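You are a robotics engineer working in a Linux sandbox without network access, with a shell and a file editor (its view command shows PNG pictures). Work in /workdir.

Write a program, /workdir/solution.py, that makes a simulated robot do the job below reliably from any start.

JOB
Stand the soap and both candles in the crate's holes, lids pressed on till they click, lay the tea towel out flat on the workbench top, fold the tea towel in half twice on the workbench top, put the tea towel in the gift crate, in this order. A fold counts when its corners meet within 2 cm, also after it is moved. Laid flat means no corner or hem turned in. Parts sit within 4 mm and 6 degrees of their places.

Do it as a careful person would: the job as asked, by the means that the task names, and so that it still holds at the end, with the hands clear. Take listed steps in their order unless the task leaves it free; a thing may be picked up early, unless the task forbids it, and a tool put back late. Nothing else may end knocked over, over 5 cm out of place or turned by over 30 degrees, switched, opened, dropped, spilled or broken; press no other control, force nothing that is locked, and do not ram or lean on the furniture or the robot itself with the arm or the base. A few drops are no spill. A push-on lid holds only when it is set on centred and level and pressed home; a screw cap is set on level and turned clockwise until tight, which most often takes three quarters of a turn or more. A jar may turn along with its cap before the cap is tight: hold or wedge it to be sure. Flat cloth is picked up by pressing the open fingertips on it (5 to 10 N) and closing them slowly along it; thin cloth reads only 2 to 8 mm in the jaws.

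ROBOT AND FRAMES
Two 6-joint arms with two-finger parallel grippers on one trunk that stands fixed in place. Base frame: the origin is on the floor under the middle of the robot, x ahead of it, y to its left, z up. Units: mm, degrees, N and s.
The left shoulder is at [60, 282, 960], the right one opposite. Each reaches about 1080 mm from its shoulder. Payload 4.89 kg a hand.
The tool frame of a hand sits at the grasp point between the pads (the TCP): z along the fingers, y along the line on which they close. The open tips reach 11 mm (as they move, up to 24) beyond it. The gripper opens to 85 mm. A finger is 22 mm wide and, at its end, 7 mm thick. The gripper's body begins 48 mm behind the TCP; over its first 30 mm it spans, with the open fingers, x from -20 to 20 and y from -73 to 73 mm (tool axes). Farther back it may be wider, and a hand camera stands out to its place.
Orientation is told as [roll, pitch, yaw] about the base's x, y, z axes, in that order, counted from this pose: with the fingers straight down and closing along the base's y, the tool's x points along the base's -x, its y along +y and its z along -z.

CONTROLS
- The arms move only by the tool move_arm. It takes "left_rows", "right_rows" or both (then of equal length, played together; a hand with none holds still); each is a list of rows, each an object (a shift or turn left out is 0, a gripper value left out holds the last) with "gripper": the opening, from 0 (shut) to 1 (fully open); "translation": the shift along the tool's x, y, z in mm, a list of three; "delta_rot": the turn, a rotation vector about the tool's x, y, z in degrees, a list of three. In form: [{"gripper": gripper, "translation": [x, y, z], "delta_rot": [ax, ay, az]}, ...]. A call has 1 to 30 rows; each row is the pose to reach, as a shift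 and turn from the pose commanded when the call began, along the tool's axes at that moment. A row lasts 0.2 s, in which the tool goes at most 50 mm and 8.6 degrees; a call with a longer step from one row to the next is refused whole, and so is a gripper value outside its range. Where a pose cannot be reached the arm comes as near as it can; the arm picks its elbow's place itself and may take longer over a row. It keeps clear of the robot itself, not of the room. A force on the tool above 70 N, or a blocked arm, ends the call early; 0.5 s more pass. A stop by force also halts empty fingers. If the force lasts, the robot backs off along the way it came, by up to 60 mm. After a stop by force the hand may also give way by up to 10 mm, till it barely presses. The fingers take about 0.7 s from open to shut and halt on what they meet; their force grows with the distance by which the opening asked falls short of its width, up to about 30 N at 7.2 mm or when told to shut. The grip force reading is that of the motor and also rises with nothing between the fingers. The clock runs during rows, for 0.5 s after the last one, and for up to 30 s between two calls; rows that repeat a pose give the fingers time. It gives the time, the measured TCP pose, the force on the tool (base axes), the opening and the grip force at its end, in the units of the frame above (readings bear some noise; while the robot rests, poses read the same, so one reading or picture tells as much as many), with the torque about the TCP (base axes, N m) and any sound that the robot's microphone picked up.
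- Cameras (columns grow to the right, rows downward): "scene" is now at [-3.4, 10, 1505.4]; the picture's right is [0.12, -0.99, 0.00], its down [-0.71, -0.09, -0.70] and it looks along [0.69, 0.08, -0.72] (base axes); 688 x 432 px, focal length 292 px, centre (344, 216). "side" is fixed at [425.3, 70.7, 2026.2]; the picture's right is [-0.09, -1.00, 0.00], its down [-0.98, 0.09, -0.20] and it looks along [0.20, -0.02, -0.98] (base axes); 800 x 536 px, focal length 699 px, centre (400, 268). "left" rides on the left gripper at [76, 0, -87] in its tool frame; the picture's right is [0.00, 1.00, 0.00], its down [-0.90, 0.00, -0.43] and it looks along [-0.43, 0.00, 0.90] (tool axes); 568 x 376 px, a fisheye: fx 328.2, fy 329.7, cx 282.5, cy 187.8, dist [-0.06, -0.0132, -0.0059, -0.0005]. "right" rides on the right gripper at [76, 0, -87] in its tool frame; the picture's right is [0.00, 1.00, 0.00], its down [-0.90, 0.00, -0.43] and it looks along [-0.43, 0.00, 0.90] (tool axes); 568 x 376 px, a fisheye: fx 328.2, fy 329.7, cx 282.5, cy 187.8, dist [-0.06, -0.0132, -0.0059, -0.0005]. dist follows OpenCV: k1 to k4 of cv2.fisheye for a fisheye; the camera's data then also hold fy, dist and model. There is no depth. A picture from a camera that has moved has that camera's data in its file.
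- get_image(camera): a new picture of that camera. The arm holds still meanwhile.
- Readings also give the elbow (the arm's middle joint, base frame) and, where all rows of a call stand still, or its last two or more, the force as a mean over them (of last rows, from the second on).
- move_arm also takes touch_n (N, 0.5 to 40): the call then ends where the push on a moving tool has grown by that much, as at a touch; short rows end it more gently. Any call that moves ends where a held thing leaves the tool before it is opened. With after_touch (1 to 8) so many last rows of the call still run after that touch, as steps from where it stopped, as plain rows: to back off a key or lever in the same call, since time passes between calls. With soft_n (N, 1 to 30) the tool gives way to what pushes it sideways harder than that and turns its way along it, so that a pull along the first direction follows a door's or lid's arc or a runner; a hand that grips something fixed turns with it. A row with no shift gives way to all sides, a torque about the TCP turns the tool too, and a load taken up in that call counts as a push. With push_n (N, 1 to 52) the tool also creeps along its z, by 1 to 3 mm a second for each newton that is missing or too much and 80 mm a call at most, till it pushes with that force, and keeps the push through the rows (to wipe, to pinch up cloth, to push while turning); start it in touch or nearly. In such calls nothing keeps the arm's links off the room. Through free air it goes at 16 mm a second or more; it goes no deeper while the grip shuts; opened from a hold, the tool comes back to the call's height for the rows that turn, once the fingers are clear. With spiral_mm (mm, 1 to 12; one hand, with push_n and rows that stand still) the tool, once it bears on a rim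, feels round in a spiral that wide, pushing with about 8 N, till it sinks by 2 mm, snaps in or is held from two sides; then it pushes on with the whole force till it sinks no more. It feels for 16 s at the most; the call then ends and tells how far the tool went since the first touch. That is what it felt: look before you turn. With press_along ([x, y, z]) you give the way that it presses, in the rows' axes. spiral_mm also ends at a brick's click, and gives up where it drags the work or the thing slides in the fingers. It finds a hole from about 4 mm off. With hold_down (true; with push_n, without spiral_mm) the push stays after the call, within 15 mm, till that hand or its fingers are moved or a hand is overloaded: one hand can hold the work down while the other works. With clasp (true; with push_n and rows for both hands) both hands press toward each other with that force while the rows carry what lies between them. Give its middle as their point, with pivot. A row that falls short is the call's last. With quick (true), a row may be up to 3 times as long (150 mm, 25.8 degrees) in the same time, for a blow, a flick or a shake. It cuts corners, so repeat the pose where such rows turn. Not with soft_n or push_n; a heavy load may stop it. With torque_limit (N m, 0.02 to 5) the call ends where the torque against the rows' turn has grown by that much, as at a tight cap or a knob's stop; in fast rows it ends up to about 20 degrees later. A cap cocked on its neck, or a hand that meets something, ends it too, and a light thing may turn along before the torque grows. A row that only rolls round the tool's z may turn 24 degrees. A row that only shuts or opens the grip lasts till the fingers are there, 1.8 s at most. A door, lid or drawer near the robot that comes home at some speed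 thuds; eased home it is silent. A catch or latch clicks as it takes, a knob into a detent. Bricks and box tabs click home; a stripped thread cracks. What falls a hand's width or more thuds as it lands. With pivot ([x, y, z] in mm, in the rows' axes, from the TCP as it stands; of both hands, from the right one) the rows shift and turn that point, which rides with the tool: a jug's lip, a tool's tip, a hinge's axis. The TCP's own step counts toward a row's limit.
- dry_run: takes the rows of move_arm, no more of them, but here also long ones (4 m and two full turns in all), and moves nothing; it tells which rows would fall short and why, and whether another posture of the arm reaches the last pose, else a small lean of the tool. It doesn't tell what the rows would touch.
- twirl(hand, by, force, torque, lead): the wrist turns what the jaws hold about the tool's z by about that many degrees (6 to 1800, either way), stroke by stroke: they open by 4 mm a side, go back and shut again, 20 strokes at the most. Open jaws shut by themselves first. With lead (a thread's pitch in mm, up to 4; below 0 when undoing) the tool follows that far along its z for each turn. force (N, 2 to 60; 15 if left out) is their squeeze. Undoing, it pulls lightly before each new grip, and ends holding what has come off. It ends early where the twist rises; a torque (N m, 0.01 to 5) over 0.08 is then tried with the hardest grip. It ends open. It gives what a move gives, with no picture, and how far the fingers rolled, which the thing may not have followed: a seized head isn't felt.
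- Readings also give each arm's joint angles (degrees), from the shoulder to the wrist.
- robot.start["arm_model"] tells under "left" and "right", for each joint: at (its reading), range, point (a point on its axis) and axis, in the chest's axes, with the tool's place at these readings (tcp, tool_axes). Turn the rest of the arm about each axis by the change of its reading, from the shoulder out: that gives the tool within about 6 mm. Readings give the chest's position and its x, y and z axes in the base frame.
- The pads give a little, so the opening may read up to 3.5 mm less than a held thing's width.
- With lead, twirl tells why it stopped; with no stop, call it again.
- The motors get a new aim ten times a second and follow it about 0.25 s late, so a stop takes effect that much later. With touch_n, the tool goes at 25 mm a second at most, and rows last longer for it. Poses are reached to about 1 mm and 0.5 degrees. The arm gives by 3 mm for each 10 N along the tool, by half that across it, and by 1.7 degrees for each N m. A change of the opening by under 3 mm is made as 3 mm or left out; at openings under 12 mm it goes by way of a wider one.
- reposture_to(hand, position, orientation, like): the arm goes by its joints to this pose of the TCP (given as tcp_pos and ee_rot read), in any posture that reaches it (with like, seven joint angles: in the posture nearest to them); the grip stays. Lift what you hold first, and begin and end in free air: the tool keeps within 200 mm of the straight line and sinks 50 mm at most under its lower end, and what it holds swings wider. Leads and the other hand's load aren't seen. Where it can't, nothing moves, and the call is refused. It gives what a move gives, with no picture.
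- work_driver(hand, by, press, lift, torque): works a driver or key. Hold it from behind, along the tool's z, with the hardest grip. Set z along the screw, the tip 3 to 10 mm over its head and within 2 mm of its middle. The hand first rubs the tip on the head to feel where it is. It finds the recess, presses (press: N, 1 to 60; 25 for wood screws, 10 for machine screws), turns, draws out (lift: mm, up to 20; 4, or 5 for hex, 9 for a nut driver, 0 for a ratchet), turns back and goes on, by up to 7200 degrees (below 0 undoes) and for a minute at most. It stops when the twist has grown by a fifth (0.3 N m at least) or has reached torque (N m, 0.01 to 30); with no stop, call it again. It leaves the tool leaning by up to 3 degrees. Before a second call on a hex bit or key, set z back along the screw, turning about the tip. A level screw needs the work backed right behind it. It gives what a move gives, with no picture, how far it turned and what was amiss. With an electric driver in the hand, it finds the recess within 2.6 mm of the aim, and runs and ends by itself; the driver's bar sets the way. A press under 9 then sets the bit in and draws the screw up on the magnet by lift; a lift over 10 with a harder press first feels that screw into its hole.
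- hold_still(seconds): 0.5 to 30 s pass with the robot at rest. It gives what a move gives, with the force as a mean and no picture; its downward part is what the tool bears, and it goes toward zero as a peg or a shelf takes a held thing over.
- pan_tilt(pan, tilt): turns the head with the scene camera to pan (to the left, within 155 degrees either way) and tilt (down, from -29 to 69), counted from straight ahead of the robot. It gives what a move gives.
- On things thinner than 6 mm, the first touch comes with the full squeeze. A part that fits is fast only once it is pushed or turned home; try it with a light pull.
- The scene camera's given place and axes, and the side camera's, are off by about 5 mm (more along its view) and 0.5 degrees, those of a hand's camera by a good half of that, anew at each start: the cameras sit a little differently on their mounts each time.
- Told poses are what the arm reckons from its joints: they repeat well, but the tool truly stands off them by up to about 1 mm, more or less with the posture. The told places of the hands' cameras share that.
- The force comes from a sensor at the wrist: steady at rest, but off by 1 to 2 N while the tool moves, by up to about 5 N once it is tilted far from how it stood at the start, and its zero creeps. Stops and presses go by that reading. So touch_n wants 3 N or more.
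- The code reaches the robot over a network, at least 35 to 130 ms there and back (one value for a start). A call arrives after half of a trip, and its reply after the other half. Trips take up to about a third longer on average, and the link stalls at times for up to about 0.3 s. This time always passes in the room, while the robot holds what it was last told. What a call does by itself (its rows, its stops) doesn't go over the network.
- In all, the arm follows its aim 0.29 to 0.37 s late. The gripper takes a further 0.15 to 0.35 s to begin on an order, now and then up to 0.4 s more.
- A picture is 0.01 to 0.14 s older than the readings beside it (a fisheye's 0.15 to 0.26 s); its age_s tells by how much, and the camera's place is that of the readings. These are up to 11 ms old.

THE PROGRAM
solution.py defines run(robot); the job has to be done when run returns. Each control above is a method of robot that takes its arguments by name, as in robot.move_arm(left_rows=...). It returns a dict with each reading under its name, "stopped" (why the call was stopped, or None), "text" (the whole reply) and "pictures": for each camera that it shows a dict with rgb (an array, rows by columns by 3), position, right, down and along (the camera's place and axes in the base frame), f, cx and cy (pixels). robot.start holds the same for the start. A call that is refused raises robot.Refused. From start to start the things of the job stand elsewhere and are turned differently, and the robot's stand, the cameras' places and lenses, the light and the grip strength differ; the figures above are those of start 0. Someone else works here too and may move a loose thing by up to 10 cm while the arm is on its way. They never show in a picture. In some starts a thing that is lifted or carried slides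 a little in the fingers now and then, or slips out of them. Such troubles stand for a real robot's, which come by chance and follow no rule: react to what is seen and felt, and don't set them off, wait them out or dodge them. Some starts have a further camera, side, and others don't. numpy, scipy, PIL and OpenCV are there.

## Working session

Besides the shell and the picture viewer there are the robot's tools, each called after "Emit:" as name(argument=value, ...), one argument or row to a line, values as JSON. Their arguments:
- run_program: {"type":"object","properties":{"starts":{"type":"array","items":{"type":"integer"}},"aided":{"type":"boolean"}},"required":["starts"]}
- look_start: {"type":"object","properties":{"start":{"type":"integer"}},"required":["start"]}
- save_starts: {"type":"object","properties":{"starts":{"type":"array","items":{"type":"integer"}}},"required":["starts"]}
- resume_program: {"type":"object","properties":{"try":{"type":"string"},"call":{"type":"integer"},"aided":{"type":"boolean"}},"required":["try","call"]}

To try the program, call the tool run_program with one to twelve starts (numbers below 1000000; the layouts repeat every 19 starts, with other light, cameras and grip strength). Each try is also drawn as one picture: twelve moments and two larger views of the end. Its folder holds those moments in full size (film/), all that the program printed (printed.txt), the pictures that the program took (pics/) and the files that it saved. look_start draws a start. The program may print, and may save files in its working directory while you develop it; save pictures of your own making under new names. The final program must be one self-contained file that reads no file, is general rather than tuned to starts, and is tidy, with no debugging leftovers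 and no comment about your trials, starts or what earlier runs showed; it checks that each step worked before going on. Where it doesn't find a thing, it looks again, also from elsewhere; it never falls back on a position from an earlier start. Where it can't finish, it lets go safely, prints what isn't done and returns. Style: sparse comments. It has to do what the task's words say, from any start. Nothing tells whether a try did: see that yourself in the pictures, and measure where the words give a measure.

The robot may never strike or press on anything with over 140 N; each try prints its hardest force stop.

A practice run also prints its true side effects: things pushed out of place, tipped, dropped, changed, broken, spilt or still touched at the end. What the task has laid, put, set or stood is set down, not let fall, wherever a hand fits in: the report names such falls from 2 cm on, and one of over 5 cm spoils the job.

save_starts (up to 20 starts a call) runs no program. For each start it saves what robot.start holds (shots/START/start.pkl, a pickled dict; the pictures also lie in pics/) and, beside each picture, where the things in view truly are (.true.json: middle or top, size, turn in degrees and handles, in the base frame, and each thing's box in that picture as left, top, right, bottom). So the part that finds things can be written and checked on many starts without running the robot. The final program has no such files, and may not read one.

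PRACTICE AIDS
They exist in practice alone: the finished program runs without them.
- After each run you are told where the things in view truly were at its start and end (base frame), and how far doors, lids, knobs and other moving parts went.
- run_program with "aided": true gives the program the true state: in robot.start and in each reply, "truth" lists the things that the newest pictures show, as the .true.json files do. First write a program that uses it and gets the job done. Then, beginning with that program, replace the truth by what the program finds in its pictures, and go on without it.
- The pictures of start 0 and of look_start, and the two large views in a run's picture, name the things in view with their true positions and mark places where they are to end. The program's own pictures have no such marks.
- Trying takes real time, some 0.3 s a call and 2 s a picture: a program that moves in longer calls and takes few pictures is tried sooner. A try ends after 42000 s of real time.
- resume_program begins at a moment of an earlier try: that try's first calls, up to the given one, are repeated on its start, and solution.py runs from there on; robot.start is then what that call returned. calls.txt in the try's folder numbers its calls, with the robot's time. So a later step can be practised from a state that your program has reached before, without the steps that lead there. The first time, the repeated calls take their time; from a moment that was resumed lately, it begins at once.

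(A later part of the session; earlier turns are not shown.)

```bash
cd /workdir; cat src/a_geom.py src/b_motion.py
```

```text
import contextlib
import copy
import dataclasses
import itertools
import math

import cv2
import numpy as np
from scipy import ndimage, optimize
from scipy.spatial.transform import Rotation

HANDS = ("left", "right")
SIDE = {"left": 1.0, "right": -1.0}
OTHER = {"left": "right", "right": "left"}
UP = np.array([0.0, 0.0, 1.0])
FINGERS_DOWN = np.diag([-1.0, 1.0, -1.0])
FULL_GAP = 85.0
GRIP = 20.0
BENCH_TOP = 740.0
CAMERA_AT = np.array([76.0, 0.0, -87.0])
CAMERA_AXIS = np.array([-0.4307, 0.0, 0.9025])


class Trouble(Exception):
    """A step did not work."""


def unit(v):
    v = np.asarray(v, float)
    return v / max(np.linalg.norm(v), 1e-9)


def dist(a, b):
    return float(np.linalg.norm(np.asarray(a, float) - np.asarray(b, float)))


def heading(deg):
    return np.array([math.cos(math.radians(deg)), math.sin(math.radians(deg))])


def bearing(v):
    return math.degrees(math.atan2(v[1], v[0]))


def wrap(deg, period=360.0):
    return (deg + period / 2) % period - period / 2


def normal(v):
    return np.array([-v[1], v[0]])


def at(xy, z):
    return np.array([xy[0], xy[1], z], float)


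def turned(axis, deg):
    return Rotation.from_rotvec(unit(axis) * math.radians(deg)).as_matrix()


def tool(yaw=0.0, pitch=0.0, roll=0.0):
    """Fingers down; pitch swings them toward heading(yaw), roll to the left of it."""
    return Rotation.from_euler("ZYX", [yaw, -pitch, roll], degrees=True).as_matrix() @ FINGERS_DOWN


def stood_up(r):
    """The nearest turn of the hand with the fingers straight down."""
    axis = np.cross(r[:, 2], -UP)
    return turned(axis, math.degrees(math.atan2(np.linalg.norm(axis), -r[2, 2]))) @ r


def angle_between(r0, r1):
    return math.degrees(math.acos(np.clip((np.trace(r0.T @ r1) - 1) / 2, -1, 1)))


def tip_reach(gap):
    """How far the fingertips stand beyond the TCP at an opening."""
    return 24.0 - 57.0 * (1 - math.sqrt(1 - (max(gap / 2 - 5.5, 0) / 57.0) ** 2))


def tips_on(point, r, gap):
    """The TCP at which the lowest edge of the fingertips lies on a point."""
    return np.asarray(point, float) - tip_reach(gap) * r[:, 2] + 11 * r[:, 0] * np.clip(r[2, 0] / 0.15, -1, 1)


# ---------------------------------------------------------------- arms

def arm_posture(hand, p, r):
    """For one or many poses: spheres that cover the arm, elbow up; the wrist's roll; whether it gets there."""
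    s = SIDE[hand]
    x, y, z = np.moveaxis(r, -1, 0)
    wrist = p - 242.0 * z
    base = np.array([60.0, 420.0 * s, 960.0]) + 0 * wrist
    d = wrist - base
    rho = np.hypot(d[..., :1], d[..., 1:2])
    phi = np.arctan2(d[..., 1:2], d[..., :1]) + s * np.arcsin(134.5 / np.maximum(rho, 135))
    ahead = np.concatenate([np.cos(phi), np.sin(phi), 0 * phi], -1)
    out = s * np.cross(UP, ahead)
    link = s * np.cross(z, out)
    size = np.linalg.norm(link, axis=-1, keepdims=True)
    link = link / np.maximum(size, 1e-6)
    knuckle = wrist - 100.0 * link
    run, rise = ((knuckle - base) * ahead).sum(-1, keepdims=True), (knuckle - base)[..., 2:]
    c = (run ** 2 + rise ** 2 - 425.0 ** 2 - 392.2 ** 2) / (2 * 425.0 * 392.2)
    lift = np.arctan2(rise, run) + np.arctan2(392.2 * np.sqrt(np.maximum(1 - c ** 2, 0)), 425.0 + 392.2 * c)
    elbow = base + 425.0 * (np.cos(lift) * ahead + np.sin(lift) * UP)
    spin = np.degrees(np.arctan2((np.cross(x, link) * z).sum(-1), -(link * x).sum(-1)))
    links = [(base - 138 * out, elbow - 138 * out, 62, 9), (elbow - 158 * out, elbow - 7 * out, 65, 4),
             (elbow - 7 * out, knuckle + 127 * out, 45, 14), (knuckle + 148 * out, knuckle, 53, 6),
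             (knuckle - 15 * link, wrist, 48, 5), (wrist - 15 * z, p - 130 * z, 46, 5),
             (p - 92 * z - 40 * y, p - 92 * z + 40 * y, 32, 5), (p - 62 * z - 52 * y, p - 62 * z + 52 * y, 21, 8),
             (p - 108 * z + 40 * x, p - 100 * z + 84 * x, 25, 4)]
    centres = np.concatenate([np.linspace(a, b, n, axis=-2) for a, b, _, n in links], -2)
    radii = np.concatenate([np.full(n, float(radius)) for _, _, radius, n in links])
    reached = ((rho > 170) & (size > 0.25) & (c > -0.9) & (c < 0.95))[..., 0] & (abs(spin) < 168)
    return centres, radii, spin, reached


def apart(centres, radii, others):
    """Least distance between two arms, from the middle of the forearms on."""
    centres, radii, others = centres[..., 19:, :], radii[19:], others[19:]
    squares = ((centres ** 2).sum(-1)[..., None] + (others ** 2).sum(-1) - 2 * centres @ others.T).clip(0)
    return (np.sqrt(squares) - radii[:, None] - radii).min((-1, -2)) - 15


class Bench:
    """The workbench and the furniture around it, as boxes along the base's axes."""

    DEPTH, WIDTH = 459.0, 1180.0

    def __init__(self, front, right, top):
        self.front, self.right, self.top = front, right, top
        self.back, self.left = front + self.DEPTH, right + self.WIDTH
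        self.ledge = front + 368
        f, r, l, z = front, right, self.left, top
        self.boxes = np.array([
            [f - 8, r - 10, z - 40, f + 600, l + 10, z],
            [f - 54, r - 900, 0, f + 600, r - 25, 2200],
            [f - 85, r - 900, 0, f, r - 150, 2200],
            [f - 50, l + 12, 0, f + 600, l + 130, 2400],
            [f + 368, r + 125, z, f + 600, l - 125, z + 115],
            [f + 390, r, z, f + 600, l, z + 230],
            [f + 420, r, z, f + 600, l, 2400],
            [f + 288, r + 80, z + 505, f + 600, l - 80, z + 900]])
        self.loose = []

    def gap(self, centres, radii):
        squares = np.inf
        for box in self.boxes:
            outside = np.maximum(np.maximum(box[:3] - centres, centres - box[3:]), 0)
            squares = np.minimum(squares, np.einsum("...i,...i", outside, outside))
        gaps = np.sqrt(squares)
        low = centres[..., 2] < self.top + 180
        for solid in self.loose if low.any() else ():
            gaps[low] = np.minimum(gaps[low], solid.gap(centres[low]))
        return (gaps - radii).min(-1)


class Arms:
    """Moves the hands to poses in the base frame and keeps the arms off the furniture."""

    def __init__(self, robot):
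        self.robot = robot
        self.state = robot.start
        self.bench = None
        self.mounts = {}
        self.clicks = 0

    def call(self, name, **arguments):
        try:
            self.state = getattr(self.robot, name)(**arguments)
        except self.robot.Refused as refusal:
            raise Trouble(f"{name} was refused: {refusal}") from refusal
        self.clicks += any(sound in str(self.state.get("heard")) for sound in ("snap", "click"))
        return self.state

    def pos(self, hand):
        return np.array(self.state[hand + "_tcp_pos"], float)

    def rot(self, hand):
        return Rotation.from_euler("xyz", self.state[hand + "_ee_rot"], degrees=True).as_matrix() @ FINGERS_DOWN

    def pose(self, hand):
        return self.pos(hand), self.rot(hand)

    def gap(self, hand):
        return float(self.state[hand + "_finger_gap"])

    def force(self, hand):
        return np.array(self.state[hand + "_wrist_force"], float)

    def room(self, hand, p, r, other=None):
        """For one or many poses: the arm's distance from the furniture, and from the other arm at its pose."""
        centres, radii, _, reached = arm_posture(hand, p, r)
        least = self.bench.gap(centres, radii)
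        if other is not None:
            least = np.minimum(least, apart(centres, radii, arm_posture(OTHER[hand], *other[:2])[0]))
        return np.where(reached, least, -1000.0)

    def clearance(self, poses):
        return min(float(self.room(hand, np.asarray(p, float), r, poses.get(OTHER[hand], self.pose(OTHER[hand]))))
                   for hand, (p, r, *_) in poses.items())

    def plan(self, waypoints, step=45.0, swing=8.0, start=None):
        """Rows of poses through waypoints, each a dict of hand: (position, rotation[, gap])."""
        hands = {hand for w in waypoints for hand in w}
        now = {hand: (start[hand][:2] if start and hand in start else self.pose(hand)) for hand in hands}
        rows = []
        for w in waypoints:
            legs = {}
            for hand in hands:
                p0, r0 = now[hand]
                p1, r1, *gap = w.get(hand, now[hand])
                legs[hand] = (p0, np.asarray(p1, float), r0, *self.swing_and_spin(hand, p0, r0, p1, r1), gap)
                now[hand] = (np.asarray(p1, float), r1)
            n = max(max(dist(p0, p1) / step, math.hypot(np.linalg.norm(lean), spin) / swing)
                    for p0, p1, _, lean, spin, _ in legs.values())
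            n = max(1, math.ceil(n))
            for f in np.arange(1, n + 1) / n:
                rows.append({hand: (p0 + f * (p1 - p0),
                                    Rotation.from_rotvec(f * lean, degrees=True).as_matrix() @ r0
                                    @ turned(UP, f * spin), *gap)
                             for hand, (p0, p1, r0, lean, spin, gap) in legs.items()})
        return rows

    @staticmethod
    def swing_and_spin(hand, p0, r0, p1, r1):
        """Splits a turn into a lean of the fingers and a roll that stays in the wrist's range."""
        axis = np.cross(r0[:, 2], r1[:, 2])
        lean = unit(axis) * math.degrees(math.atan2(np.linalg.norm(axis), r0[:, 2] @ r1[:, 2]))
        rest = (Rotation.from_rotvec(lean, degrees=True).as_matrix() @ r0).T @ r1
        spin = math.degrees(math.atan2(rest[1, 0], rest[0, 0]))
        needed = arm_posture(hand, np.asarray(p1, float), r1)[2] - arm_posture(hand, p0, r0)[2]
        return lean, spin + 360 * round((needed - spin) / 360)

    def bend(self, rows, free_end=False):
        """Leans and turns the hands about their fingertips, as little as keeps the arms clear; None if nothing does."""
        start = {hand: self.pose(hand) for hand in rows[0]}
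        rows = [dict(row) for row in (start, *rows) for _ in range(2)]
        for hand in sorted(start, reverse=True):
            others = [self.pose(OTHER[hand]) if len(start) == 1 else row["right"] if hand == "left" else None
                      for row in rows]
            least = min(11.0, self.clearance({hand: start[hand]}) - 1)
            if not free_end:
                least = min(least, max(self.room(hand, *rows[-1][hand][:2], others[-1]) - 1, 0.0))
            for beam in (100, 900):
                path = self.lean_along(hand, [row[hand] for row in rows], others, least, beam, free_end)
                if path:
                    break
            else:
                return None
            for row, pose in zip(rows, path):
                row[hand] = (*pose, *row[hand][2:])
        return [row for last, row in zip([start, *rows], rows)
                if any(dist(last[hand][0], row[hand][0]) + angle_between(last[hand][1], row[hand][1]) > 0.1
                       for hand in row)] or rows[-1:]

    def lean_along(self, hand, poses, others, least, beam, free_end):
        """The cheapest walk over a lattice of leans and turns, a step at the most from pose to pose."""
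        shape, spacing = (15, 15, 7), np.array([8.0, 8.0, 15.0])
        cells = np.indices(shape).reshape(3, -1).T - np.array(shape) // 2
        turns = (Rotation.from_rotvec(cells * spacing * [1, 1, 0], degrees=True)
                 * Rotation.from_rotvec(cells * spacing * [0, 0, 1], degrees=True)).as_matrix()
        effort = np.linalg.norm(cells * spacing, axis=1)
        change = 14.0 * abs(np.indices((3, 3, 3)) - 1).sum(0)

        def leaned(pose, k):
            r = turns[k] @ pose[1]
            return pose[0] + GRIP * (pose[1][:, 2] - r[..., 2]), r

        totals = [np.where(effort == 0, 0.0, 1e9)]
        for pose, other in zip(poses, others):
            cost = effort + ndimage.grey_erosion(totals[-1].reshape(shape), structure=-change, mode="nearest").ravel()
            tried = np.argsort(cost)[:min(beam, (cost < 1e9).sum())]
            room = self.room(hand, *leaned(pose, tried), other)
            if not (room >= least).any():
                return None
            totals.append(np.full(len(cells), 1e9))
            totals[-1][tried] = np.where(room >= least, cost[tried] + 3 * (25 - room.clip(0, 25)), 1e9)
        k = np.argmin(totals[-1] if free_end else effort)
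        if totals[-1][k] >= 1e9:
            return None
        path = []
        for pose, total in zip(poses[::-1], totals[-2::-1]):
            path.append(leaned(pose, k))
            steps = abs(cells - cells[k])
            k = np.argmin(np.where(steps.max(1) <= 1, total + 14.0 * steps.sum(1), np.inf))
        return path[::-1]

    def play(self, rows, **options):
        """Plays rows of poses; returns why they were stopped, if they were."""
        for first in range(0, len(rows), 30):
            arguments = {}
            for hand in rows[0]:
                p0, r0 = self.pose(hand)
                arguments[hand + "_rows"] = []
                for row in rows[first:first + 30]:
                    p, r, *gap = row[hand]
                    entry = {"translation": (r0.T @ (p - p0)).tolist(),
                             "delta_rot": Rotation.from_matrix(r0.T @ r).as_rotvec(degrees=True).tolist()}
                    if gap:
                        entry["gripper"] = min(1.0, gap[0] / FULL_GAP)
                    arguments[hand + "_rows"].append(entry)
            stopped = self.call("move_arm", **arguments, **options)["stopped"]
            if stopped:
                return stopped
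            last = rows[first:first + 30][-1]
            if "push_n" not in options and any(dist(self.pos(hand), pose[0]) > 15 for hand, pose in last.items()):
                LOG("SHORT", [(self.pos(hand) - pose[0]).round().tolist() for hand, pose in last.items()], self.state["text"][-300:].replace("\n", " "))
                return "the arm fell short"
        return None

    def is_clear(self, rows, margin):
        ends = [self.clearance(poses) for poses in ({hand: self.pose(hand) for hand in rows[0]}, rows[-1])]
        least = min(margin, ends[0] - 1, max(ends[1] - 1, 0.0))
        return all(self.clearance(row) >= least for row in rows)

    def move(self, *waypoints, step=45.0, swing=8.0, settle=0, **options):
        rows = self.plan(waypoints, step, swing)
        if not self.is_clear(rows, 2.0):
            raise Trouble("the way is not clear")
        return self.play(rows + rows[-1:] * settle, **options)

    def route(self, goal, step=45.0):
        """Rows through free air to the poses, if need be by way of the open space over the bench's front."""
        bench = self.bench
        detours = [[]]
        for back, height, upright in ((130, 200, False), (130, 260, True), (20, 300, True), (-90, 330, True)):
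            legs = []
            for poses in ({hand: self.pose(hand) for hand in goal}, goal):
                legs.append({hand: ([min(p[0], bench.front + back), max(p[1], bench.right + 130) if upright else p[1],
                                     max(p[2], bench.top + height)], stood_up(r) if upright else r)
                             for hand, (p, r, *_) in poses.items()})
            detours += [legs[:1], legs[1:], legs]
        for margin in (16.0, 9.0):
            for detour in detours:
                rows = self.plan([*detour, goal], step)
                if self.is_clear(rows, margin):
                    return rows
        for detour in detours[0], detours[3]:
            rows = self.bend(self.plan([*detour, goal], step)) if self.clearance(goal) > 0 else None
            if rows is not None:
                return self.plan(rows, step)
        return None

    def travel(self, goal, step=45.0, settle=0):
        rows = self.route(goal, step)
        if rows is None:
            raise Trouble("no clear way was found")
        stopped = self.play(rows + rows[-1:] * settle)
        if stopped:
            raise Trouble(stopped)

    def lower(self, hand, by, touch, step=4.0, **options):
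        """Straight down, till the hand meets something; tells whether it did."""
        p, r = self.pose(hand)
        return self.play(self.plan([{hand: (p - by * UP, r)}], step), touch_n=touch, **options) is not None

    def press(self, hand, force, rows=6, **options):
        self.call("move_arm", **{hand + "_rows": [{}] * rows}, push_n=force,
                  press_along=(self.rot(hand).T @ -UP).tolist(), **options)

    def rise(self, hand, by, step=30.0):
        """Up, and toward the robot where the ledge is in the way."""
        p, r = self.pose(hand)
        for back in (0.0, 0.3, 0.7):
            rows = self.plan([{hand: (p + [-back * by, 0, by], r)}], step)
            if self.is_clear(rows, 2.0) and self.clearance(rows[-1]) > 0:
                return self.play(rows)
        return self.play(self.plan([{hand: (p - by * r[:, 2], r)}], step))

    def fingers(self, gaps, **options):
        """Plays finger openings, a list for each hand, with the hands where they are."""
        return self.call("move_arm", **{hand + "_rows": [{"gripper": min(1.0, float(g) / FULL_GAP)} for g in gs]
                                        for hand, gs in gaps.items()}, **options)["stopped"]

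    def shot(self, camera):
        data = self.robot.get_image(camera=camera)["pictures"][camera]
        return Shot(data, {hand: self.pose(hand) for hand in HANDS}, {hand: self.gap(hand) for hand in HANDS},
                    camera if camera in HANDS else None, self.mounts.get(camera))

    def look(self, hand, target, away, yaw=0.0, spread=45, gap=FULL_GAP):
        """A picture of a point from that far away, from as straight above it as the room allows."""
        sight = turned([0, 1, 0], 13 if gap < 40 else 0) @ CAMERA_AXIS
        turns = [(tool(yaw + dy, pitch, roll), abs(dy)) for dy in range(-spread, spread + 1, 15)
                 for pitch in (-22, -11, -2, 8, 18, 28) for roll in (0, -12, 12, -24, 24, -36, 36)]
        turns.sort(key=lambda turn: math.degrees(math.acos(-(turn[0] @ sight)[2])) + 0.3 * turn[1])
        for r, _ in turns:
            p = np.asarray(target, float) - r @ (CAMERA_AT + away * sight)
            if self.clearance({hand: (p, r)}) > 16 and self.route({hand: (p, r)}) is not None:
                self.travel({hand: (p, r, gap)}, settle=3 if abs(gap - self.gap(hand)) < 5 else 5)
                return self.shot(hand)
        return None
```

```bash
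cd /workdir; cat src/f_cloth.py
```

```text
# ---------------------------------------------------------------- seeing the towel

TOWEL_LONG, TOWEL_SHORT = 478.0, 326.0
STRIPES = (17.5, 31.5)


class Corner:
    """A point of the outline; at a true corner, hem and edge lead along the short and the long side."""

    def __init__(self, tip, inward, hem=None, edge=None, runs=(0.0, 0.0)):
        self.tip, self.inward, self.hem, self.edge = tip, inward, hem, edge
        self.hem_run, self.edge_run = runs
        self.true = hem is not None

    def pinches(self):
        """The ways to pinch it, the better one first: the spot, where the cloth leads from it, and the opening."""
        across = [(self.tip + 38 * self.inward, self.inward, 55.0)]
        return [(self.tip + 18 * self.edge + 31 * self.hem, self.edge, 42.0)] + across if self.true else across


class Cloth:
    """The towel as one picture shows it on the bench."""

    def __init__(self, shot, bench):
        self.extent = (bench.front - 30, bench.right - 20), (bench.back, bench.left - 180), bench.top + 1
        view = self.view = TopView(shot, *self.extent)
        lean = (shot.origin[0] - view.x) / (shot.origin[2] - view.z)
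        past_ledge = view.x + np.maximum(85 * lean, 115 * lean)
        self.seen = (view.seen & (view.x > bench.front + 5) & (view.y > bench.right + 4)
                     & (past_ledge < bench.ledge - 3) & (view.x < bench.back - 35))
        logs = view.logs(0.9)
        r, g, b = np.moveaxis(logs, -1, 0)
        self.light = logs.mean(2)
        self.mask = self.segment(g - b, r - g)
        self.found = self.mask is not None
        self.outline, self.corners = np.zeros((0, 2)), []
        if not self.found:
            return
        self.red = (r - g) - np.median((r - g)[self.mask])
        self.area = float((self.mask & self.seen).sum())
        self.points = view.place(np.argwhere(self.mask)[::7])
        self.middle = self.points.mean(0)
        contour = max(cv2.findContours(self.mask.astype(np.uint8), cv2.RETR_EXTERNAL, cv2.CHAIN_APPROX_NONE)[0],
                      key=len)[:, 0, ::-1]
        self.trace(view.place(contour))
        self.corners = self.find_corners()

    def segment(self, yellow, red):
        """The towel is found by its red print; print and all, it is less yellow than the wood."""
        if self.seen.sum() < 3000:
            return None
        lit = opened(self.seen & (self.light > np.median(self.light[self.seen]) - 0.9), 1)
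        ink = cv2.morphologyEx(np.where(lit, red - yellow, np.float32(9)), cv2.MORPH_TOPHAT, disc(12))
        printed = opened(~grown(~lit, 2) & (ink > 0.2), 1)
        if printed.sum() < 100:
            return None
        smooth, beside = cv2.medianBlur(yellow, 5), lit & grown(printed, 4)
        tan = smooth - local_mean(smooth, beside, 40)
        pale = opened(lit & (tan < 0.025), 2)
        seeds = 1 * ndimage.binary_propagation(pale & beside, mask=pale) + 2 * opened(lit & (tan > 0.17), 1)
        relief = np.where(lit, 60 + 400 * tan.clip(-0.1, 0.4), 255).astype(np.uint8)
        mask = lit & (cv2.watershed(np.dstack([relief] * 3), np.where(lit, seeds, 3).astype(np.int32)) == 1)
        for _ in range(2):
            core, wood = opened(mask, 3), lit & ~grown(opened(mask, 2), 4)
            if not core.any() or not wood.any():
                return None
            mask = lit & (yellow < 0.5 * (local_mean(yellow, core, 20) + local_mean(yellow, wood, 14)))
        mask = opened(closed(mask | printed, 2), 1)
        labels, _ = ndimage.label(mask | closed(opened(mask, 3), 24) & ~self.seen)
        mask = ndimage.binary_fill_holes(labels == np.argmax(np.bincount(labels[printed])))
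        return mask if mask.sum() > 1500 else None

    def trace(self, contour):
        """Keeps the outline with a point every millimetre, and which of it is really seen."""
        smooth = ndimage.gaussian_filter1d(contour, 1.0, axis=0, mode="wrap")
        loop = np.vstack([smooth, smooth[:1]])
        run = np.concatenate([[0], np.cumsum(np.linalg.norm(np.diff(loop, axis=0), axis=1))])
        self.outline = np.column_stack([np.interp(np.arange(0, run[-1], 1.0), run, loop[:, k]) for k in (0, 1)])
        self.real = self.view.sample(grown(~self.seen, 2), self.outline) < 0.5

    def covers(self, xy):
        return self.view.sample(self.mask, xy) > 0.5

    def along(self, i, first, last):
        return (i + np.arange(first, last, 1 if last > first else -1)) % len(self.outline)

    def straight_run(self, i, way):
        """How far the outline goes on from its point i without a kink or bend."""
        path = self.outline[self.along(i, way * 6, way * min(640, len(self.outline) // 2))]
        if len(path) < 40:
            return 0.0
        steps = path[24:] - path[:-24]
        course = np.unwrap(np.arctan2(steps[:, 1], steps[:, 0]))
        kink = np.concatenate([np.zeros(min(16, len(course))), abs(course[16:] - course[:-16])])
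        bad = (abs(course - np.median(course[:40])) > 0.5) | (kink > 0.33)
        return dist(self.outline[i], path[(np.argmax(bad) if bad.any() else len(course) - 1) + 16])

    def stripe_score(self, tip, hem, edge):
        across = normal(hem) * np.sign(normal(hem) @ edge)
        offsets = np.arange(0, 46.0)
        skew = edge / max(edge @ across, 0.5)
        grid = tip + offsets[:, None, None] * skew + np.arange(5, 26.0, 2)[None, :, None] * hem
        profile = self.view.sample(np.where(self.mask, self.red, 0), grid).mean(1)
        best = 0.0
        for shift in np.arange(-4, 4.1, 1.0):
            for scale in (0.85, 1.0, 1.12):
                first, second, between, rim = np.interp(
                    shift + scale * np.array([*STRIPES, np.mean(STRIPES), 8.0]), offsets, profile)
                best = max(best, min(first, second) - max(between, rim))
        return best

    def find_corners(self):
        p = self.outline
        if len(p) < 150:
            return []
        a, b = np.roll(p, 20, 0) - p, np.roll(p, -20, 0) - p
        angle = np.degrees(abs(np.arctan2(a[:, 0] * b[:, 1] - a[:, 1] * b[:, 0], (a * b).sum(1))))
        angle[~self.covers(p + 0.3 * (a + b))] = 180
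        corners = []
        for i in np.flatnonzero((angle < 125) & (angle == ndimage.minimum_filter1d(angle, 41, mode="wrap"))):
            if not self.real[self.along(i, -26, 26)].all():
                continue
            sides = []
            for way in (1, -1):
                run = self.straight_run(i, way)
                middle, d = fit_line(p[self.along(i, way * 6, way * int(np.clip(run - 15, 28, 60)))])
                sides.append((middle, d * np.sign(d @ (middle - p[i])), run))
            (m1, d1, run1), (m2, d2, run2) = sides
            corner = Corner(p[i], unit(d1 + d2))
            if abs(d1 @ d2) < 0.45 and dist(crossing(m1, d1, m2, d2), p[i]) < 8:
                tip = crossing(m1, d1, m2, d2)
                one, two = self.stripe_score(tip, d1, d2), self.stripe_score(tip, d2, d1)
                if max(one, two) > 0.08:
                    corner = (Corner(tip, unit(d1 + d2), d1, d2, (run1, run2)) if one > two
                              else Corner(tip, unit(d1 + d2), d2, d1, (run2, run1)))
            corners.append(corner)
        return corners

    def end_toward(self, way, within=15):
        """The corner, or else the point of the outline, that lies farthest in a direction."""
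        tip = self.outline[np.argmax(np.where(self.real, self.outline @ way, -1e9))]
        return self.corner_near(tip, within)

    def corner_near(self, xy, within):
        """The nearest true corner, or else the nearest point of the outline."""
        near = [c for c in self.corners if c.true and dist(c.tip, xy) < within]
        tip = self.outline[np.argmin(np.linalg.norm(self.outline - xy, axis=1))]
        return min(near, key=lambda c: dist(c.tip, xy), default=self.rim_at(tip))

    def rim_at(self, tip):
        return Corner(tip, unit((self.points[np.linalg.norm(self.points - tip, axis=1) < 55] - tip).sum(0)))

    def edges_in(self, shot):
        """For the points of the outline that a later picture shows, whether there is still an edge."""
        view = TopView(shot, *self.extent)
        logs = view.logs(1.5)
        out = normal((np.roll(self.outline, 5, 0) - np.roll(self.outline, -5, 0)).T).T
        out *= 1 if self.covers(self.outline - out).mean() > 0.5 else -1
        pairs = np.array([self.outline - out, self.outline + out])
        lit = view.seen & (logs[..., 1] > np.median(logs[..., 1][view.seen]) - 0.9)
        inside, outside = view.sample(logs[..., 1] - logs[..., 2], pairs)
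        return (outside > inside + 0.07)[self.real & (view.sample(lit, pairs) > 0.99).all(0) & (pairs[1, :, 0] > view.low[0] + 33)]

    def tips(self, y):
        """Where it reaches farthest to the front, on either side of y."""
        rim = self.outline[self.real]
        return {hand: rim[np.argmin(rim[:, 0] + 1000 * (SIDE[hand] * (rim[:, 1] - y) < 50))] for hand in HANDS}

    def upper_tip(self, tips):
        """Of two overlapping halves, the upper one's edge runs on past their notch as a faint dark line."""
        right, left = tips["right"], tips["left"]
        rim = self.outline[(self.outline[:, 1] >= right[1]) & (self.outline[:, 1] <= left[1])
                           & (self.outline[:, 0] < max(right[0], left[0]) + 120)]
        notch = max(rim, key=lambda p: (p - right) @ normal(right - left), default=right)
        dark = cv2.morphologyEx(self.view.logs(1.0)[..., 0], cv2.MORPH_BLACKHAT, disc(5)).clip(0, 0.06)
        dark[grown(self.red > 0.1, 2) | grown(~(self.mask & self.seen), 4)] = 0

        def score(tip):
            ways = [heading(bearing(notch - tip) + turn) for turn in range(-14, 15, 2)]
            lines = [notch + off * normal(way) + np.arange(10, 150, 2)[:, None] * way for way in ways for off in range(-8, 9, 2)]
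            return self.view.sample(dark, lines).mean(1).max() - 1e-4 * tip[0]

        return max(HANDS, key=lambda hand: score(tips[hand]))


class Frame:
    """The four straight sides that fit a cloth's outline; corners run front right, back right, back left, front left."""

    def __init__(self, cloth):
        self.cloth = cloth
        seen = cloth.outline[cloth.real if cloth.real.sum() > 100 else slice(None)]
        corners = cv2.boxPoints(cv2.minAreaRect(cloth.outline.astype(np.float32))).astype(float)
        corners = np.array(sorted(corners, key=lambda c: bearing(c - corners.mean(0))))
        for reach in (22, 9, 4):
            lines = []
            for a, b in zip(corners, np.roll(corners, -1, 0)):
                way = unit(b - a)
                near = seen[(abs((seen - a) @ normal(way)) < reach) & (abs((seen - (a + b) / 2) @ way) < dist(a, b) / 2 - 12)]
                lines.append(fit_line(near) if len(near) > 0.3 * dist(a, b) + 2 else (a, way))
            corners = np.array([crossing(*lines[k - 1], *lines[k]) for k in range(4)])
        self.corners = corners
        self.sides = np.linalg.norm(np.roll(corners, -1, 0) - corners, axis=1)
        self.skew = abs(dist(corners[0], corners[2]) - dist(corners[1], corners[3]))
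        polygon = corners.astype(np.float32)
        self.stray = max(abs(cv2.pointPolygonTest(polygon, (float(x), float(y)), True)) for x, y in seen[::2])
        self.blunt = max(np.linalg.norm(seen - corner, axis=1).min() for corner in corners)

    def middle(self, side):
        """The middle of the right, back, left or front side."""
        return (self.corners[side] + self.corners[(side + 1) % 4]) / 2

    def shows(self, folds):
        """Whether this is the towel folded that often, with no hem or corner turned in or standing out."""
        deep, wide, under, over, ragged = ((TOWEL_SHORT, TOWEL_LONG, 9, 13, 7.5), (TOWEL_SHORT, TOWEL_LONG / 2, 12, 16, 16),
                                           (TOWEL_SHORT / 2, TOWEL_LONG / 2, 22, 28, 22))[folds]
        error = self.sides - [deep, wide, deep, wide]
        LOG("frame", self.corners[0] - [self.cloth.view.low[0] + 30, self.cloth.view.low[1] + 20], self.sides, "skew", self.skew, "stray", self.stray, "blunt", self.blunt)
        return -under < error.min() and error.max() < over and max(self.stray, self.blunt, self.skew / 2.5) < ragged


def hanging_end(shot, bench, grip):
    """The lowest point of the towel that hangs from a grip, seen against the wardrobe and the bench."""
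    x, z = np.meshgrid(grip[0] + np.arange(-140, 140, 2.0), np.arange(bench.top + 6, grip[2] - 150, 2.0))
    points = np.dstack([x, np.full_like(x, grip[1]), z])
    uv = shot.pixels(points).astype(np.float32)
    ray = points - shot.origin
    reach = np.minimum((bench.right - 25 - grip[1]) / ray[..., 1], (bench.top - z) / np.minimum(ray[..., 2], -1e-6))
    behind = x + reach * ray[..., 0]
    seen = ((cv2.remap(shot.clear().astype(np.uint8), uv, None, cv2.INTER_NEAREST) > 0)
            & (behind > bench.front) & (behind < bench.ledge))
    _, g, b = np.moveaxis(np.log(cv2.blur(cv2.remap(shot.rgb, uv, None, cv2.INTER_LINEAR), (3, 3)) + 6.0), -1, 0)
    if seen.sum() < 3000:
        return None
    white, wood = np.percentile((g - b)[seen], [1.5, 70])
    labels, count = ndimage.label(opened(seen & (g - b < white + 0.45 * (wood - white)), 1))
    if not count or wood - white < 0.12:
        return None
    towel = points[labels == 1 + np.argmax(np.bincount(labels.ravel())[1:])]
    return towel[np.argmin(towel[:, 2])]
```

```bash
cd /workdir; cat src/g_towel.py
```

```text
# ---------------------------------------------------------------- handling the towel

class ClothHands:
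    """Pinches up the towel, carries it and sets it down."""

    def __init__(self, arms, packer):
        self.arms, self.packer, self.bench = arms, packer, arms.bench
        self.held = {}

    def left_end(self):
        return min(self.packer.crate.rim()[0][:, 1].min(), self.bench.right + 700)

    def cloth_in(self, shot):
        if shot is None:
            return None
        rim = self.packer.crate.box((0, 0), (160, 160), 0).rim(40)[0]
        shot.hide([at(xy, z) for xy in rim for z in (BENCH_TOP, Crate.RIM + 5)])
        for part in self.packer.packed():
            shot.hide(part.hull())
        cloth = Cloth(shot, self.bench)
        return cloth if cloth.found else None

    def see(self, hand, xy, away, yaw=0.0, spread=45):
        return self.cloth_in(self.arms.look(hand, at(xy, self.bench.top), away, yaw, spread, gap=0.0))

    def survey(self, *views):
        """Looks over the free part of the bench, and from other places if the towel is not seen."""
        front, right = self.bench.front, self.bench.right
        for hand, x, y, away in (*views, ("right", 176, self.left_end() - right - 290, 560), ("right", 176, 220, 480),
                                 ("left", 176, 480, 520)):
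            self.packer.park(OTHER[hand])
            cloth = self.see(hand, (front + x, right + y), away, spread=15)
            if cloth:
                TW(self.arms, "survey", hand)
                return cloth
        raise Trouble("the towel was not found")

    def check_holds(self):
        if any(self.arms.gap(hand) < 1.0 for hand in self.held):
            raise Trouble("the towel slipped out")

    def pinch_pose(self, hand, corner, widest):
        """The most upright pose that pinches a corner with both fingertips on the bench, its opening and its turn."""
        options, pinches = [], corner.pinches()
        for k, (xy, way, width) in enumerate(pinches):
            askew = range(-widest, widest + 1, 15) if k == len(pinches) - 1 else (0,)
            for turn, flip, pitch in itertools.product(askew, (0, 180), (0, 10, -10, 20, -20, 30, -30, 40, -40)):
                r = tool(bearing(way) + turn + flip, pitch)
                options.append((50 * k + abs(turn) + 0.2 * flip + 0.7 * abs(pitch),
                                tips_on(at(xy, self.bench.top + 3), r, width), r, width, turn + flip))
        costs, p, r, widths, turns = map(np.array, zip(*sorted(options, key=lambda option: option[0])))
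        room = np.minimum(*(self.arms.room(hand, p + lift * UP, r, self.arms.pose(OTHER[hand])) for lift in (-6, 60)))
        for k in np.flatnonzero(room > 12)[:6]:
            if self.arms.route({hand: (p[k] + 60 * UP, r[k])}) is not None:
                return p[k], r[k], widths[k], turns[k]
        return None

    def look_closer(self, hand, corner):
        """The corner as the hand sees it from right above; the same one, if that is no news."""
        cloth = self.cloth_in(self.arms.shot(hand))
        if cloth is None:
            return corner
        seen = cloth.corner_near(corner.tip, 25)
        LOG("take", hand, corner.tip - [self.bench.front, self.bench.right], corner.true, seen.true, seen.tip - corner.tip)
        if dist(seen.tip, corner.tip) > 30:
            raise Trouble("the towel is not where it was")
        if not seen.true or seen.inward @ corner.inward < 0.5:
            return corner
        return corner if corner.true and dist(seen.tip, corner.tip) < 3 and seen.edge @ corner.edge > 0.98 else seen

    def take(self, hand, corner, widest=45):
        """Pinches up a corner; tells whether there is room for that."""
        arms = self.arms
        for attempt in range(4):
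            pose = self.pinch_pose(hand, corner, widest)
            if pose is None:
                LOG("no pose", corner.tip - [self.bench.front, self.bench.right], corner.inward)
                return False
            p, r, width, turn = pose
            arms.travel({hand: (p + 60 * UP, r, width)}, settle=3)
            aimed, corner = corner, self.look_closer(hand, corner)
            if corner is not aimed and attempt < 2:
                continue
            arms.move({hand: (p + 6 * UP, r)}, step=15)
            arms.fingers({hand: [width] * 4 + list(np.linspace(width, 0, 9)[1:])}, push_n=7 + attempt)
            LOG("pinched", hand, width, turn, round(angle_between(r, stood_up(r))), arms.gap(hand))
            if arms.gap(hand) >= 1.0:
                self.held[hand] = turn
                return True
            arms.rise(hand, 50)
        raise Trouble("the towel could not be pinched")

    def touch_poses(self, strokes):
        """For each hand the most upright turn in which its shut fingers can wipe from one point to another."""
        options = sorted((abs(pitch) + abs(roll) + 0.05 * abs(yaw), yaw, pitch, roll) for yaw in range(-90, 91, 30)
                         for pitch in (0, 10, 20, 30) for roll in (0, -15, 15, -30, 30))
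        r = np.array([tool(0, pitch, roll) @ turned(UP, -yaw) for _, yaw, pitch, roll in options])
        for inward in (0, 30, 60):
            paths = {hand: np.array([[tips_on(at(xy - [0, SIDE[hand] * inward], self.bench.top + z), each, 0.0) for each in r]
                                     for xy, z in ((start, 50), (start, 0), (end, 0), (end, 50))])
                     for hand, (start, end) in strokes.items()}
            fitting = {hand: np.flatnonzero(np.min([self.arms.room(hand, p, r) for p in path], axis=0) > 10)[:25]
                       for hand, path in paths.items()}
            for picks in sorted(itertools.product(*fitting.values()), key=sum):
                steps = [{hand: (paths[hand][i, k], r[k], 0.0) for hand, k in zip(strokes, picks)} for i in range(4)]
                if min(map(self.arms.clearance, steps)) > 10:
                    return steps
        raise Trouble("there is no room to smooth the towel")

    def wipe(self, strokes, force=5.0):
        """Sets the fingertips on the cloth and draws it along."""
        arms = self.arms
        above, start, end, _ = self.touch_poses(strokes)
        arms.travel(above, settle=2)
        arms.move({hand: (p + 5 * UP, r) for hand, (p, r, _) in start.items()}, step=15)
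        arms.fingers({hand: [0.0] * 5 for hand in strokes}, push_n=force)
        rows = arms.plan([{hand: (arms.pos(hand) + end[hand][0] - start[hand][0], arms.rot(hand)) for hand in strokes}], 6)
        arms.play(rows + rows[-1:] * 2, push_n=force)
        LOG("wiped", [(arms.pos(h) - end[h][0]).round(1).tolist() for h in strokes], [arms.force(h).round().tolist() for h in strokes])
        arms.move({hand: (arms.pos(hand) + 45 * UP, arms.rot(hand)) for hand in strokes}, step=15)

    def grip(self, hand):
        return self.arms.pos(hand) + GRIP * self.arms.rot(hand)[:, 2]

    def holding(self, hand, point, inward, dip):
        """The pose that has the pinch at a point, with the held corner's cloth leading inward and dipping."""
        r = turned(at(normal(heading(inward)), 0), dip) @ tool(inward + self.held[hand])
        return np.asarray(point, float) - GRIP * r[:, 2], r

    def carry(self, waypoints, step=25.0, free_end=True, settle=0):
        arms = self.arms
        rows = arms.bend(arms.plan(waypoints, step, 7.0), free_end)
        if rows is None:
            raise Trouble("there is no room to carry the towel")
        rows = arms.plan(rows, 1.5 * step, 8.0)
        stopped = arms.play(rows + rows[-1:] * settle)
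        if stopped:
            raise Trouble(stopped)
        self.check_holds()

    def both(self, x, y, height, span):
        """Both pinches in a line, with its middle at y."""
        return {hand: self.holding(hand, [x, y + SIDE[hand] * span / 2, self.bench.top + height], -SIDE[hand] * 90, 10)
                for hand in HANDS}

    def shake(self, times):
        poses = {hand: self.arms.pose(hand) for hand in self.held}
        rows = [{hand: (p + lift * UP, r) for hand, (p, r) in poses.items()} for lift in [40, -40] * times + [0] * 5]
        if self.arms.is_clear(rows, 8.0):
            self.arms.play(rows, quick=True)
        self.check_holds()

    def put_down(self, *hands):
        """Lowers what the hands hold onto the bench, well away from its front edge, and lets go."""
        arms, bench = self.arms, self.bench
        for hand in hands:
            if arms.gap(hand) < 1.0 and hand in self.held:
                self.let_go(hand)
        hands = [hand for hand in hands if hand in self.held]
        if not hands:
            return
        grips = {hand: self.grip(hand) for hand in hands}
        if max(grip[2] for grip in grips.values()) > bench.top + 30:
            spots = {hand: [np.clip(grip[0], bench.front + 220, bench.front + 290),
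                            np.clip(grip[1], bench.right + 100, self.left_end() - 50)] for hand, grip in grips.items()}
            for high in (True, False):
                with contextlib.suppress(Trouble):
                    self.carry([{hand: (at(spots[hand], z) - GRIP * r[:, 2], r) for hand in hands
                                 for z, r in [(grips[hand][2], arms.rot(hand)) if high else
                                              (bench.top + 20, stood_up(arms.rot(hand)))]}])
        self.let_go(*hands)

    def let_go(self, *hands):
        self.arms.fingers({hand: [15.0, 30.0, 45.0, 45.0] for hand in hands})
        for hand in hands:
            self.held.pop(hand, None)
            self.arms.rise(hand, 80, 20)


class Spreader(ClothHands):
    """Lays the towel out flat, to the right of the crate."""

    afresh = again = 0

    def take_any(self, cloth, attempt):
        """Gets the right hand on a true corner, or else on some end; draws the heap out if it lies too near the side."""
        corners = sorted((c for c in cloth.corners if c.true), key=lambda c: c.tip[0])
        if attempt % 3 < 2 and corners and self.take("right", corners[attempt % 3 % len(corners)], 90):
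            return True
        rim = cloth.outline[cloth.real][::30]
        spots = [cloth.rim_at(tip) for tip in rim[np.argsort(-rim @ heading(90 + 25 * (attempt % 3)))][:8]]
        if cloth.middle[1] > self.bench.right + 200:
            return any(self.take("right", spot, 90) for spot in spots)
        for hand, spot in ((hand, spot) for hand in ("right", "left") for spot in spots):
            self.packer.park(OTHER[hand])
            if self.take(hand, spot, 90):
                r = self.arms.rot(hand)
                self.carry([{hand: (at(xy, self.bench.top + z) - GRIP * r[:, 2], r)} for xy, z in (
                    (self.grip(hand), 25), ([self.bench.front + 220, self.bench.right + 430], 25))], 20)
                self.let_go(hand)
                break
        return False

    def hang(self):
        """Hangs the towel from the right hand; gives how far it hangs down."""
        arms, bench = self.arms, self.bench
        arms.rise("right", 50, 20)
        top = np.array([bench.front + 175, bench.right + 330, bench.top + 570])
        half = at((self.grip("right") + top) / 2, bench.top + 240)
        self.carry([{"right": self.holding("right", point, 90, 40)} for point in (half, top)], 30)
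        self.shake(3)
        for yaw, pitch in ((-88, 52), (-80, 52), (-88, 40), (-75, 40)):
            r = tool(yaw, pitch)
            p = at(top[:2] - 370 * heading(yaw), bench.top + 270) - r @ CAMERA_AT
            if arms.clearance({"left": (p, r)}) > 15 and arms.route({"left": (p, r)}) is not None:
                arms.travel({"left": (p, r, FULL_GAP)}, settle=4)
                end = hanging_end(arms.shot("left"), bench, top)
                TW(arms, "hang")
                LOG("end", None if end is None else end - [bench.front, bench.right, bench.top])
                self.packer.park("left")
                self.check_holds()
                if end is not None:
                    return top[2] - end[2]
        return TOWEL_LONG

    def trail(self, length):
        """Drags the hanging towel's lowest corner over the bench, so that it comes to lie open."""
        bench = self.bench
        x, y = bench.front + 175, self.left_end() - 80
        self.carry([{"right": self.holding("right", [x, y, bench.top + length + 40], 90, 40)}], 20, settle=5)
        self.carry([{"right": self.holding("right", [x, to, bench.top + length - down], 90, 40)}
                    for to, down in ((y - 60, 20), (y - 150, 80), (y - 260, 110), (bench.right + 140, 115))], 22)
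        TW(self.arms, "trail")
        return np.array([x, bench.right + 330])

    def take_diagonal(self):
        """From any hold of the right hand to a hand on each of two opposite corners."""
        for _ in range(3):
            length = self.hang()
            end = self.trail(length)
            hand = "left" if length > 455 else "right"
            if hand == "right":
                self.put_down("right")
            cloth = self.see(hand, end, 360)
            if cloth is None or not self.take(hand, cloth.end_toward(heading(90), 150), 60):
                raise Trouble("the towel's end was not found")
            if hand == "left":
                return
        raise Trouble("no corner of the towel was caught")

    def stretch(self):
        """Lifts both held corners and draws them apart till the cloth stays taut; gives the span."""
        arms, bench = self.arms, self.bench
        span = np.clip(dist(*map(self.grip, HANDS)), 370, 410) - 20
        for hand in HANDS:
            if arms.pos(hand)[2] < bench.top + 60:
                arms.rise(hand, 40, 20)
        self.carry([self.both(bench.front + 170, bench.right + 200 + span / 2, 350, span)], settle=2)
        way, last = unit(self.grip("left") - self.grip("right")), 0.0
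        for _ in range(4):
            p, r = arms.pose("left")
            taut = arms.move({"left": (p + (585 - dist(*map(self.grip, HANDS))) * way, r)}, step=4, touch_n=5)
            span = dist(*map(self.grip, HANDS))
            LOG("span", span, bool(taut), [arms.force(hand).round().tolist() for hand in HANDS], [arms.gap(h) for h in HANDS])
            if not taut:
                raise Trouble("the towel slipped out")
            arms.move({"left": (arms.pos("left") - 16 * way, r)})
            self.shake(2)
            if span < last + 8 or span > 520:
                break
            last = span
        return span

    def change_corner(self, span):
        """Lays the doubled towel down, and moves one hand on to the corner of its upper half."""
        front, y = self.bench.front, self.left_end() - 29 - max(span, 480) / 2
        self.carry([self.both(front + x, y + aside, height, span - 18)
                    for x, aside, height in ((50, 60, 320), (60, 40, 240), (160, 0, 150), (300, 0, 60))], 22, settle=2)
        cloth = self.cloth_in(self.arms.shot("scene"))
        TW(self.arms, "laid")
        if cloth is None or not cloth.real.any():
            raise Trouble("the towel's corners were not seen")
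        tips = cloth.tips(y)
        hand = cloth.upper_tip(tips)
        self.put_down(hand)
        cloth = self.see(hand, tips[hand] + [20, 0], 330)
        LOG("apex", hand, tips[hand] - [front, y])
        if cloth is None or not self.take(hand, cloth.corner_near(cloth.tips(y)[hand], 50)):
            raise Trouble("the towel's corner was not found")

    @staticmethod
    def long_edges(cloth):
        """The right and left corners of long edges that lie open across the bench, the front one first."""
        true = sorted((c for c in cloth.corners if c.true), key=lambda c: c.tip[1])
        return sorted(((a, b) for a, b in itertools.combinations(true, 2) if 370 < dist(a.tip, b.tip) < TOWEL_LONG + 12
                       and min(a.edge @ unit(b.tip - a.tip), b.edge @ unit(a.tip - b.tip), a.hem @ b.hem,
                               unit(b.tip - a.tip)[1]) > 0.7), key=lambda pair: pair[0].tip[0])

    def take_long_edge(self, right, left):
        if max(right.tip[0], left.tip[0]) > self.bench.front + 290:
            spots = {hand: c.tip + 35 * c.edge + 100 * c.hem for hand, c in zip(HANDS, (left, right))}
            self.wipe({hand: (xy, xy - [75, 0]) for hand, xy in spots.items()})
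            right, left = [(right, left), *self.long_edges(self.survey())][-1]
        if not (self.take("right", right, 15) and self.take("left", left, 15)):
            raise Trouble("there is no room to take the towel")

    def lay(self, span):
        """Draws the hanging towel toward the robot and down; if it lies open, lets its held edge hang over the front."""
        arms, front, y = self.arms, self.bench.front, self.left_end() - 300
        self.carry([self.both(front + 340, y, 325, span - 10)], 15, settle=5)
        TW(arms, "before")
        self.carry([self.both(front + x, y, height, span - 8) for x, height in ((295, 280), (190, 165), (80, 50))], 20, settle=2)
        cloth = self.cloth_in(arms.shot("scene"))
        due = cloth and cloth.mask[cloth.seen & (abs(cloth.view.x - front - 215) < 55) & (abs(cloth.view.y - y) < span / 2 - 30)]
        TW(arms, "midlay")
        LOG("open", cloth and (len(due), round(float(due.mean()), 2)))
        if cloth is None or len(due) < 8000 or due.mean() < 0.9:
            return False
        self.carry([self.both(front + x, y, height, span - 8) for x, height in ((20, 22), (-14, 10), (-36, 4))], 18, settle=2)
        arms.fingers({hand: [15.0, 30.0, 45.0, 45.0, 45.0] for hand in HANDS})
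        self.held.clear()
        self.carry([{hand: (arms.pos(hand) + [-20, 0, 70], arms.rot(hand)) for hand in HANDS}], 20)
        return True

    def open_out(self):
        """From a hold of both hands, corner by corner till the towel can be laid open."""
        for last in (False, False, True):
            span = self.stretch()
            if 340 < span < 490 and self.lay(span):
                return
            if last or span < 340:
                raise Trouble("the hands are not on a long edge")
            self.change_corner(span)

    def draw_back(self, cloth):
        """Draws the open towel by its back corners till all of it lies on the bench."""
        strokes = {}
        for hand in HANDS:
            end = cloth.end_toward(heading(45 * SIDE[hand]))
            half = cloth.outline[SIDE[hand] * (cloth.outline[:, 1] - cloth.middle[1]) > 100]
            start = end.tip + 32 * end.inward
            strokes[hand] = start, start + [self.bench.front + 342 - half[:, 0].max(initial=end.tip[0]), 4 * SIDE[hand]]
        LOG("draw back", *[np.array(s) - [self.bench.front, self.bench.right] for s in strokes.values()])
        self.wipe(strokes)

    def overhangs(self, cloth):
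        """Whether the towel lies open with its front edge over that of the bench."""
        at_front = cloth.outline[cloth.outline[:, 0] < self.bench.front + 9]
        return len(at_front) > 30 and np.ptp(cloth.outline[:, 1]) > 340 and cloth.outline[:, 0].max() < self.bench.front + 350

    def spread(self):
        """Works on the towel till it is seen to lie flat; gives its frame."""
        for _ in range(12):
            cloth = self.survey()
            try:
                for _ in range(3):
                    if self.overhangs(cloth):
                        self.draw_back(cloth)
                        cloth = self.survey()
                frame = Frame(cloth)
                if frame.shows(0):
                    return frame
                edges = self.long_edges(cloth) if cloth.area > 0.6 * TOWEL_LONG * TOWEL_SHORT else []
                if edges and self.again < 3:
                    self.again += 1
                    self.take_long_edge(*edges[(self.again - 1) % len(edges)])
                else:
                    self.afresh, self.again = self.afresh + 1, 0
                    if not self.take_any(cloth, self.afresh - 1):
                        continue
                    self.take_diagonal()
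                self.open_out()
            except Trouble:
                TW(self.arms, "trouble")
                self.put_down(*self.held)
        raise Trouble("the towel could not be laid flat")
```

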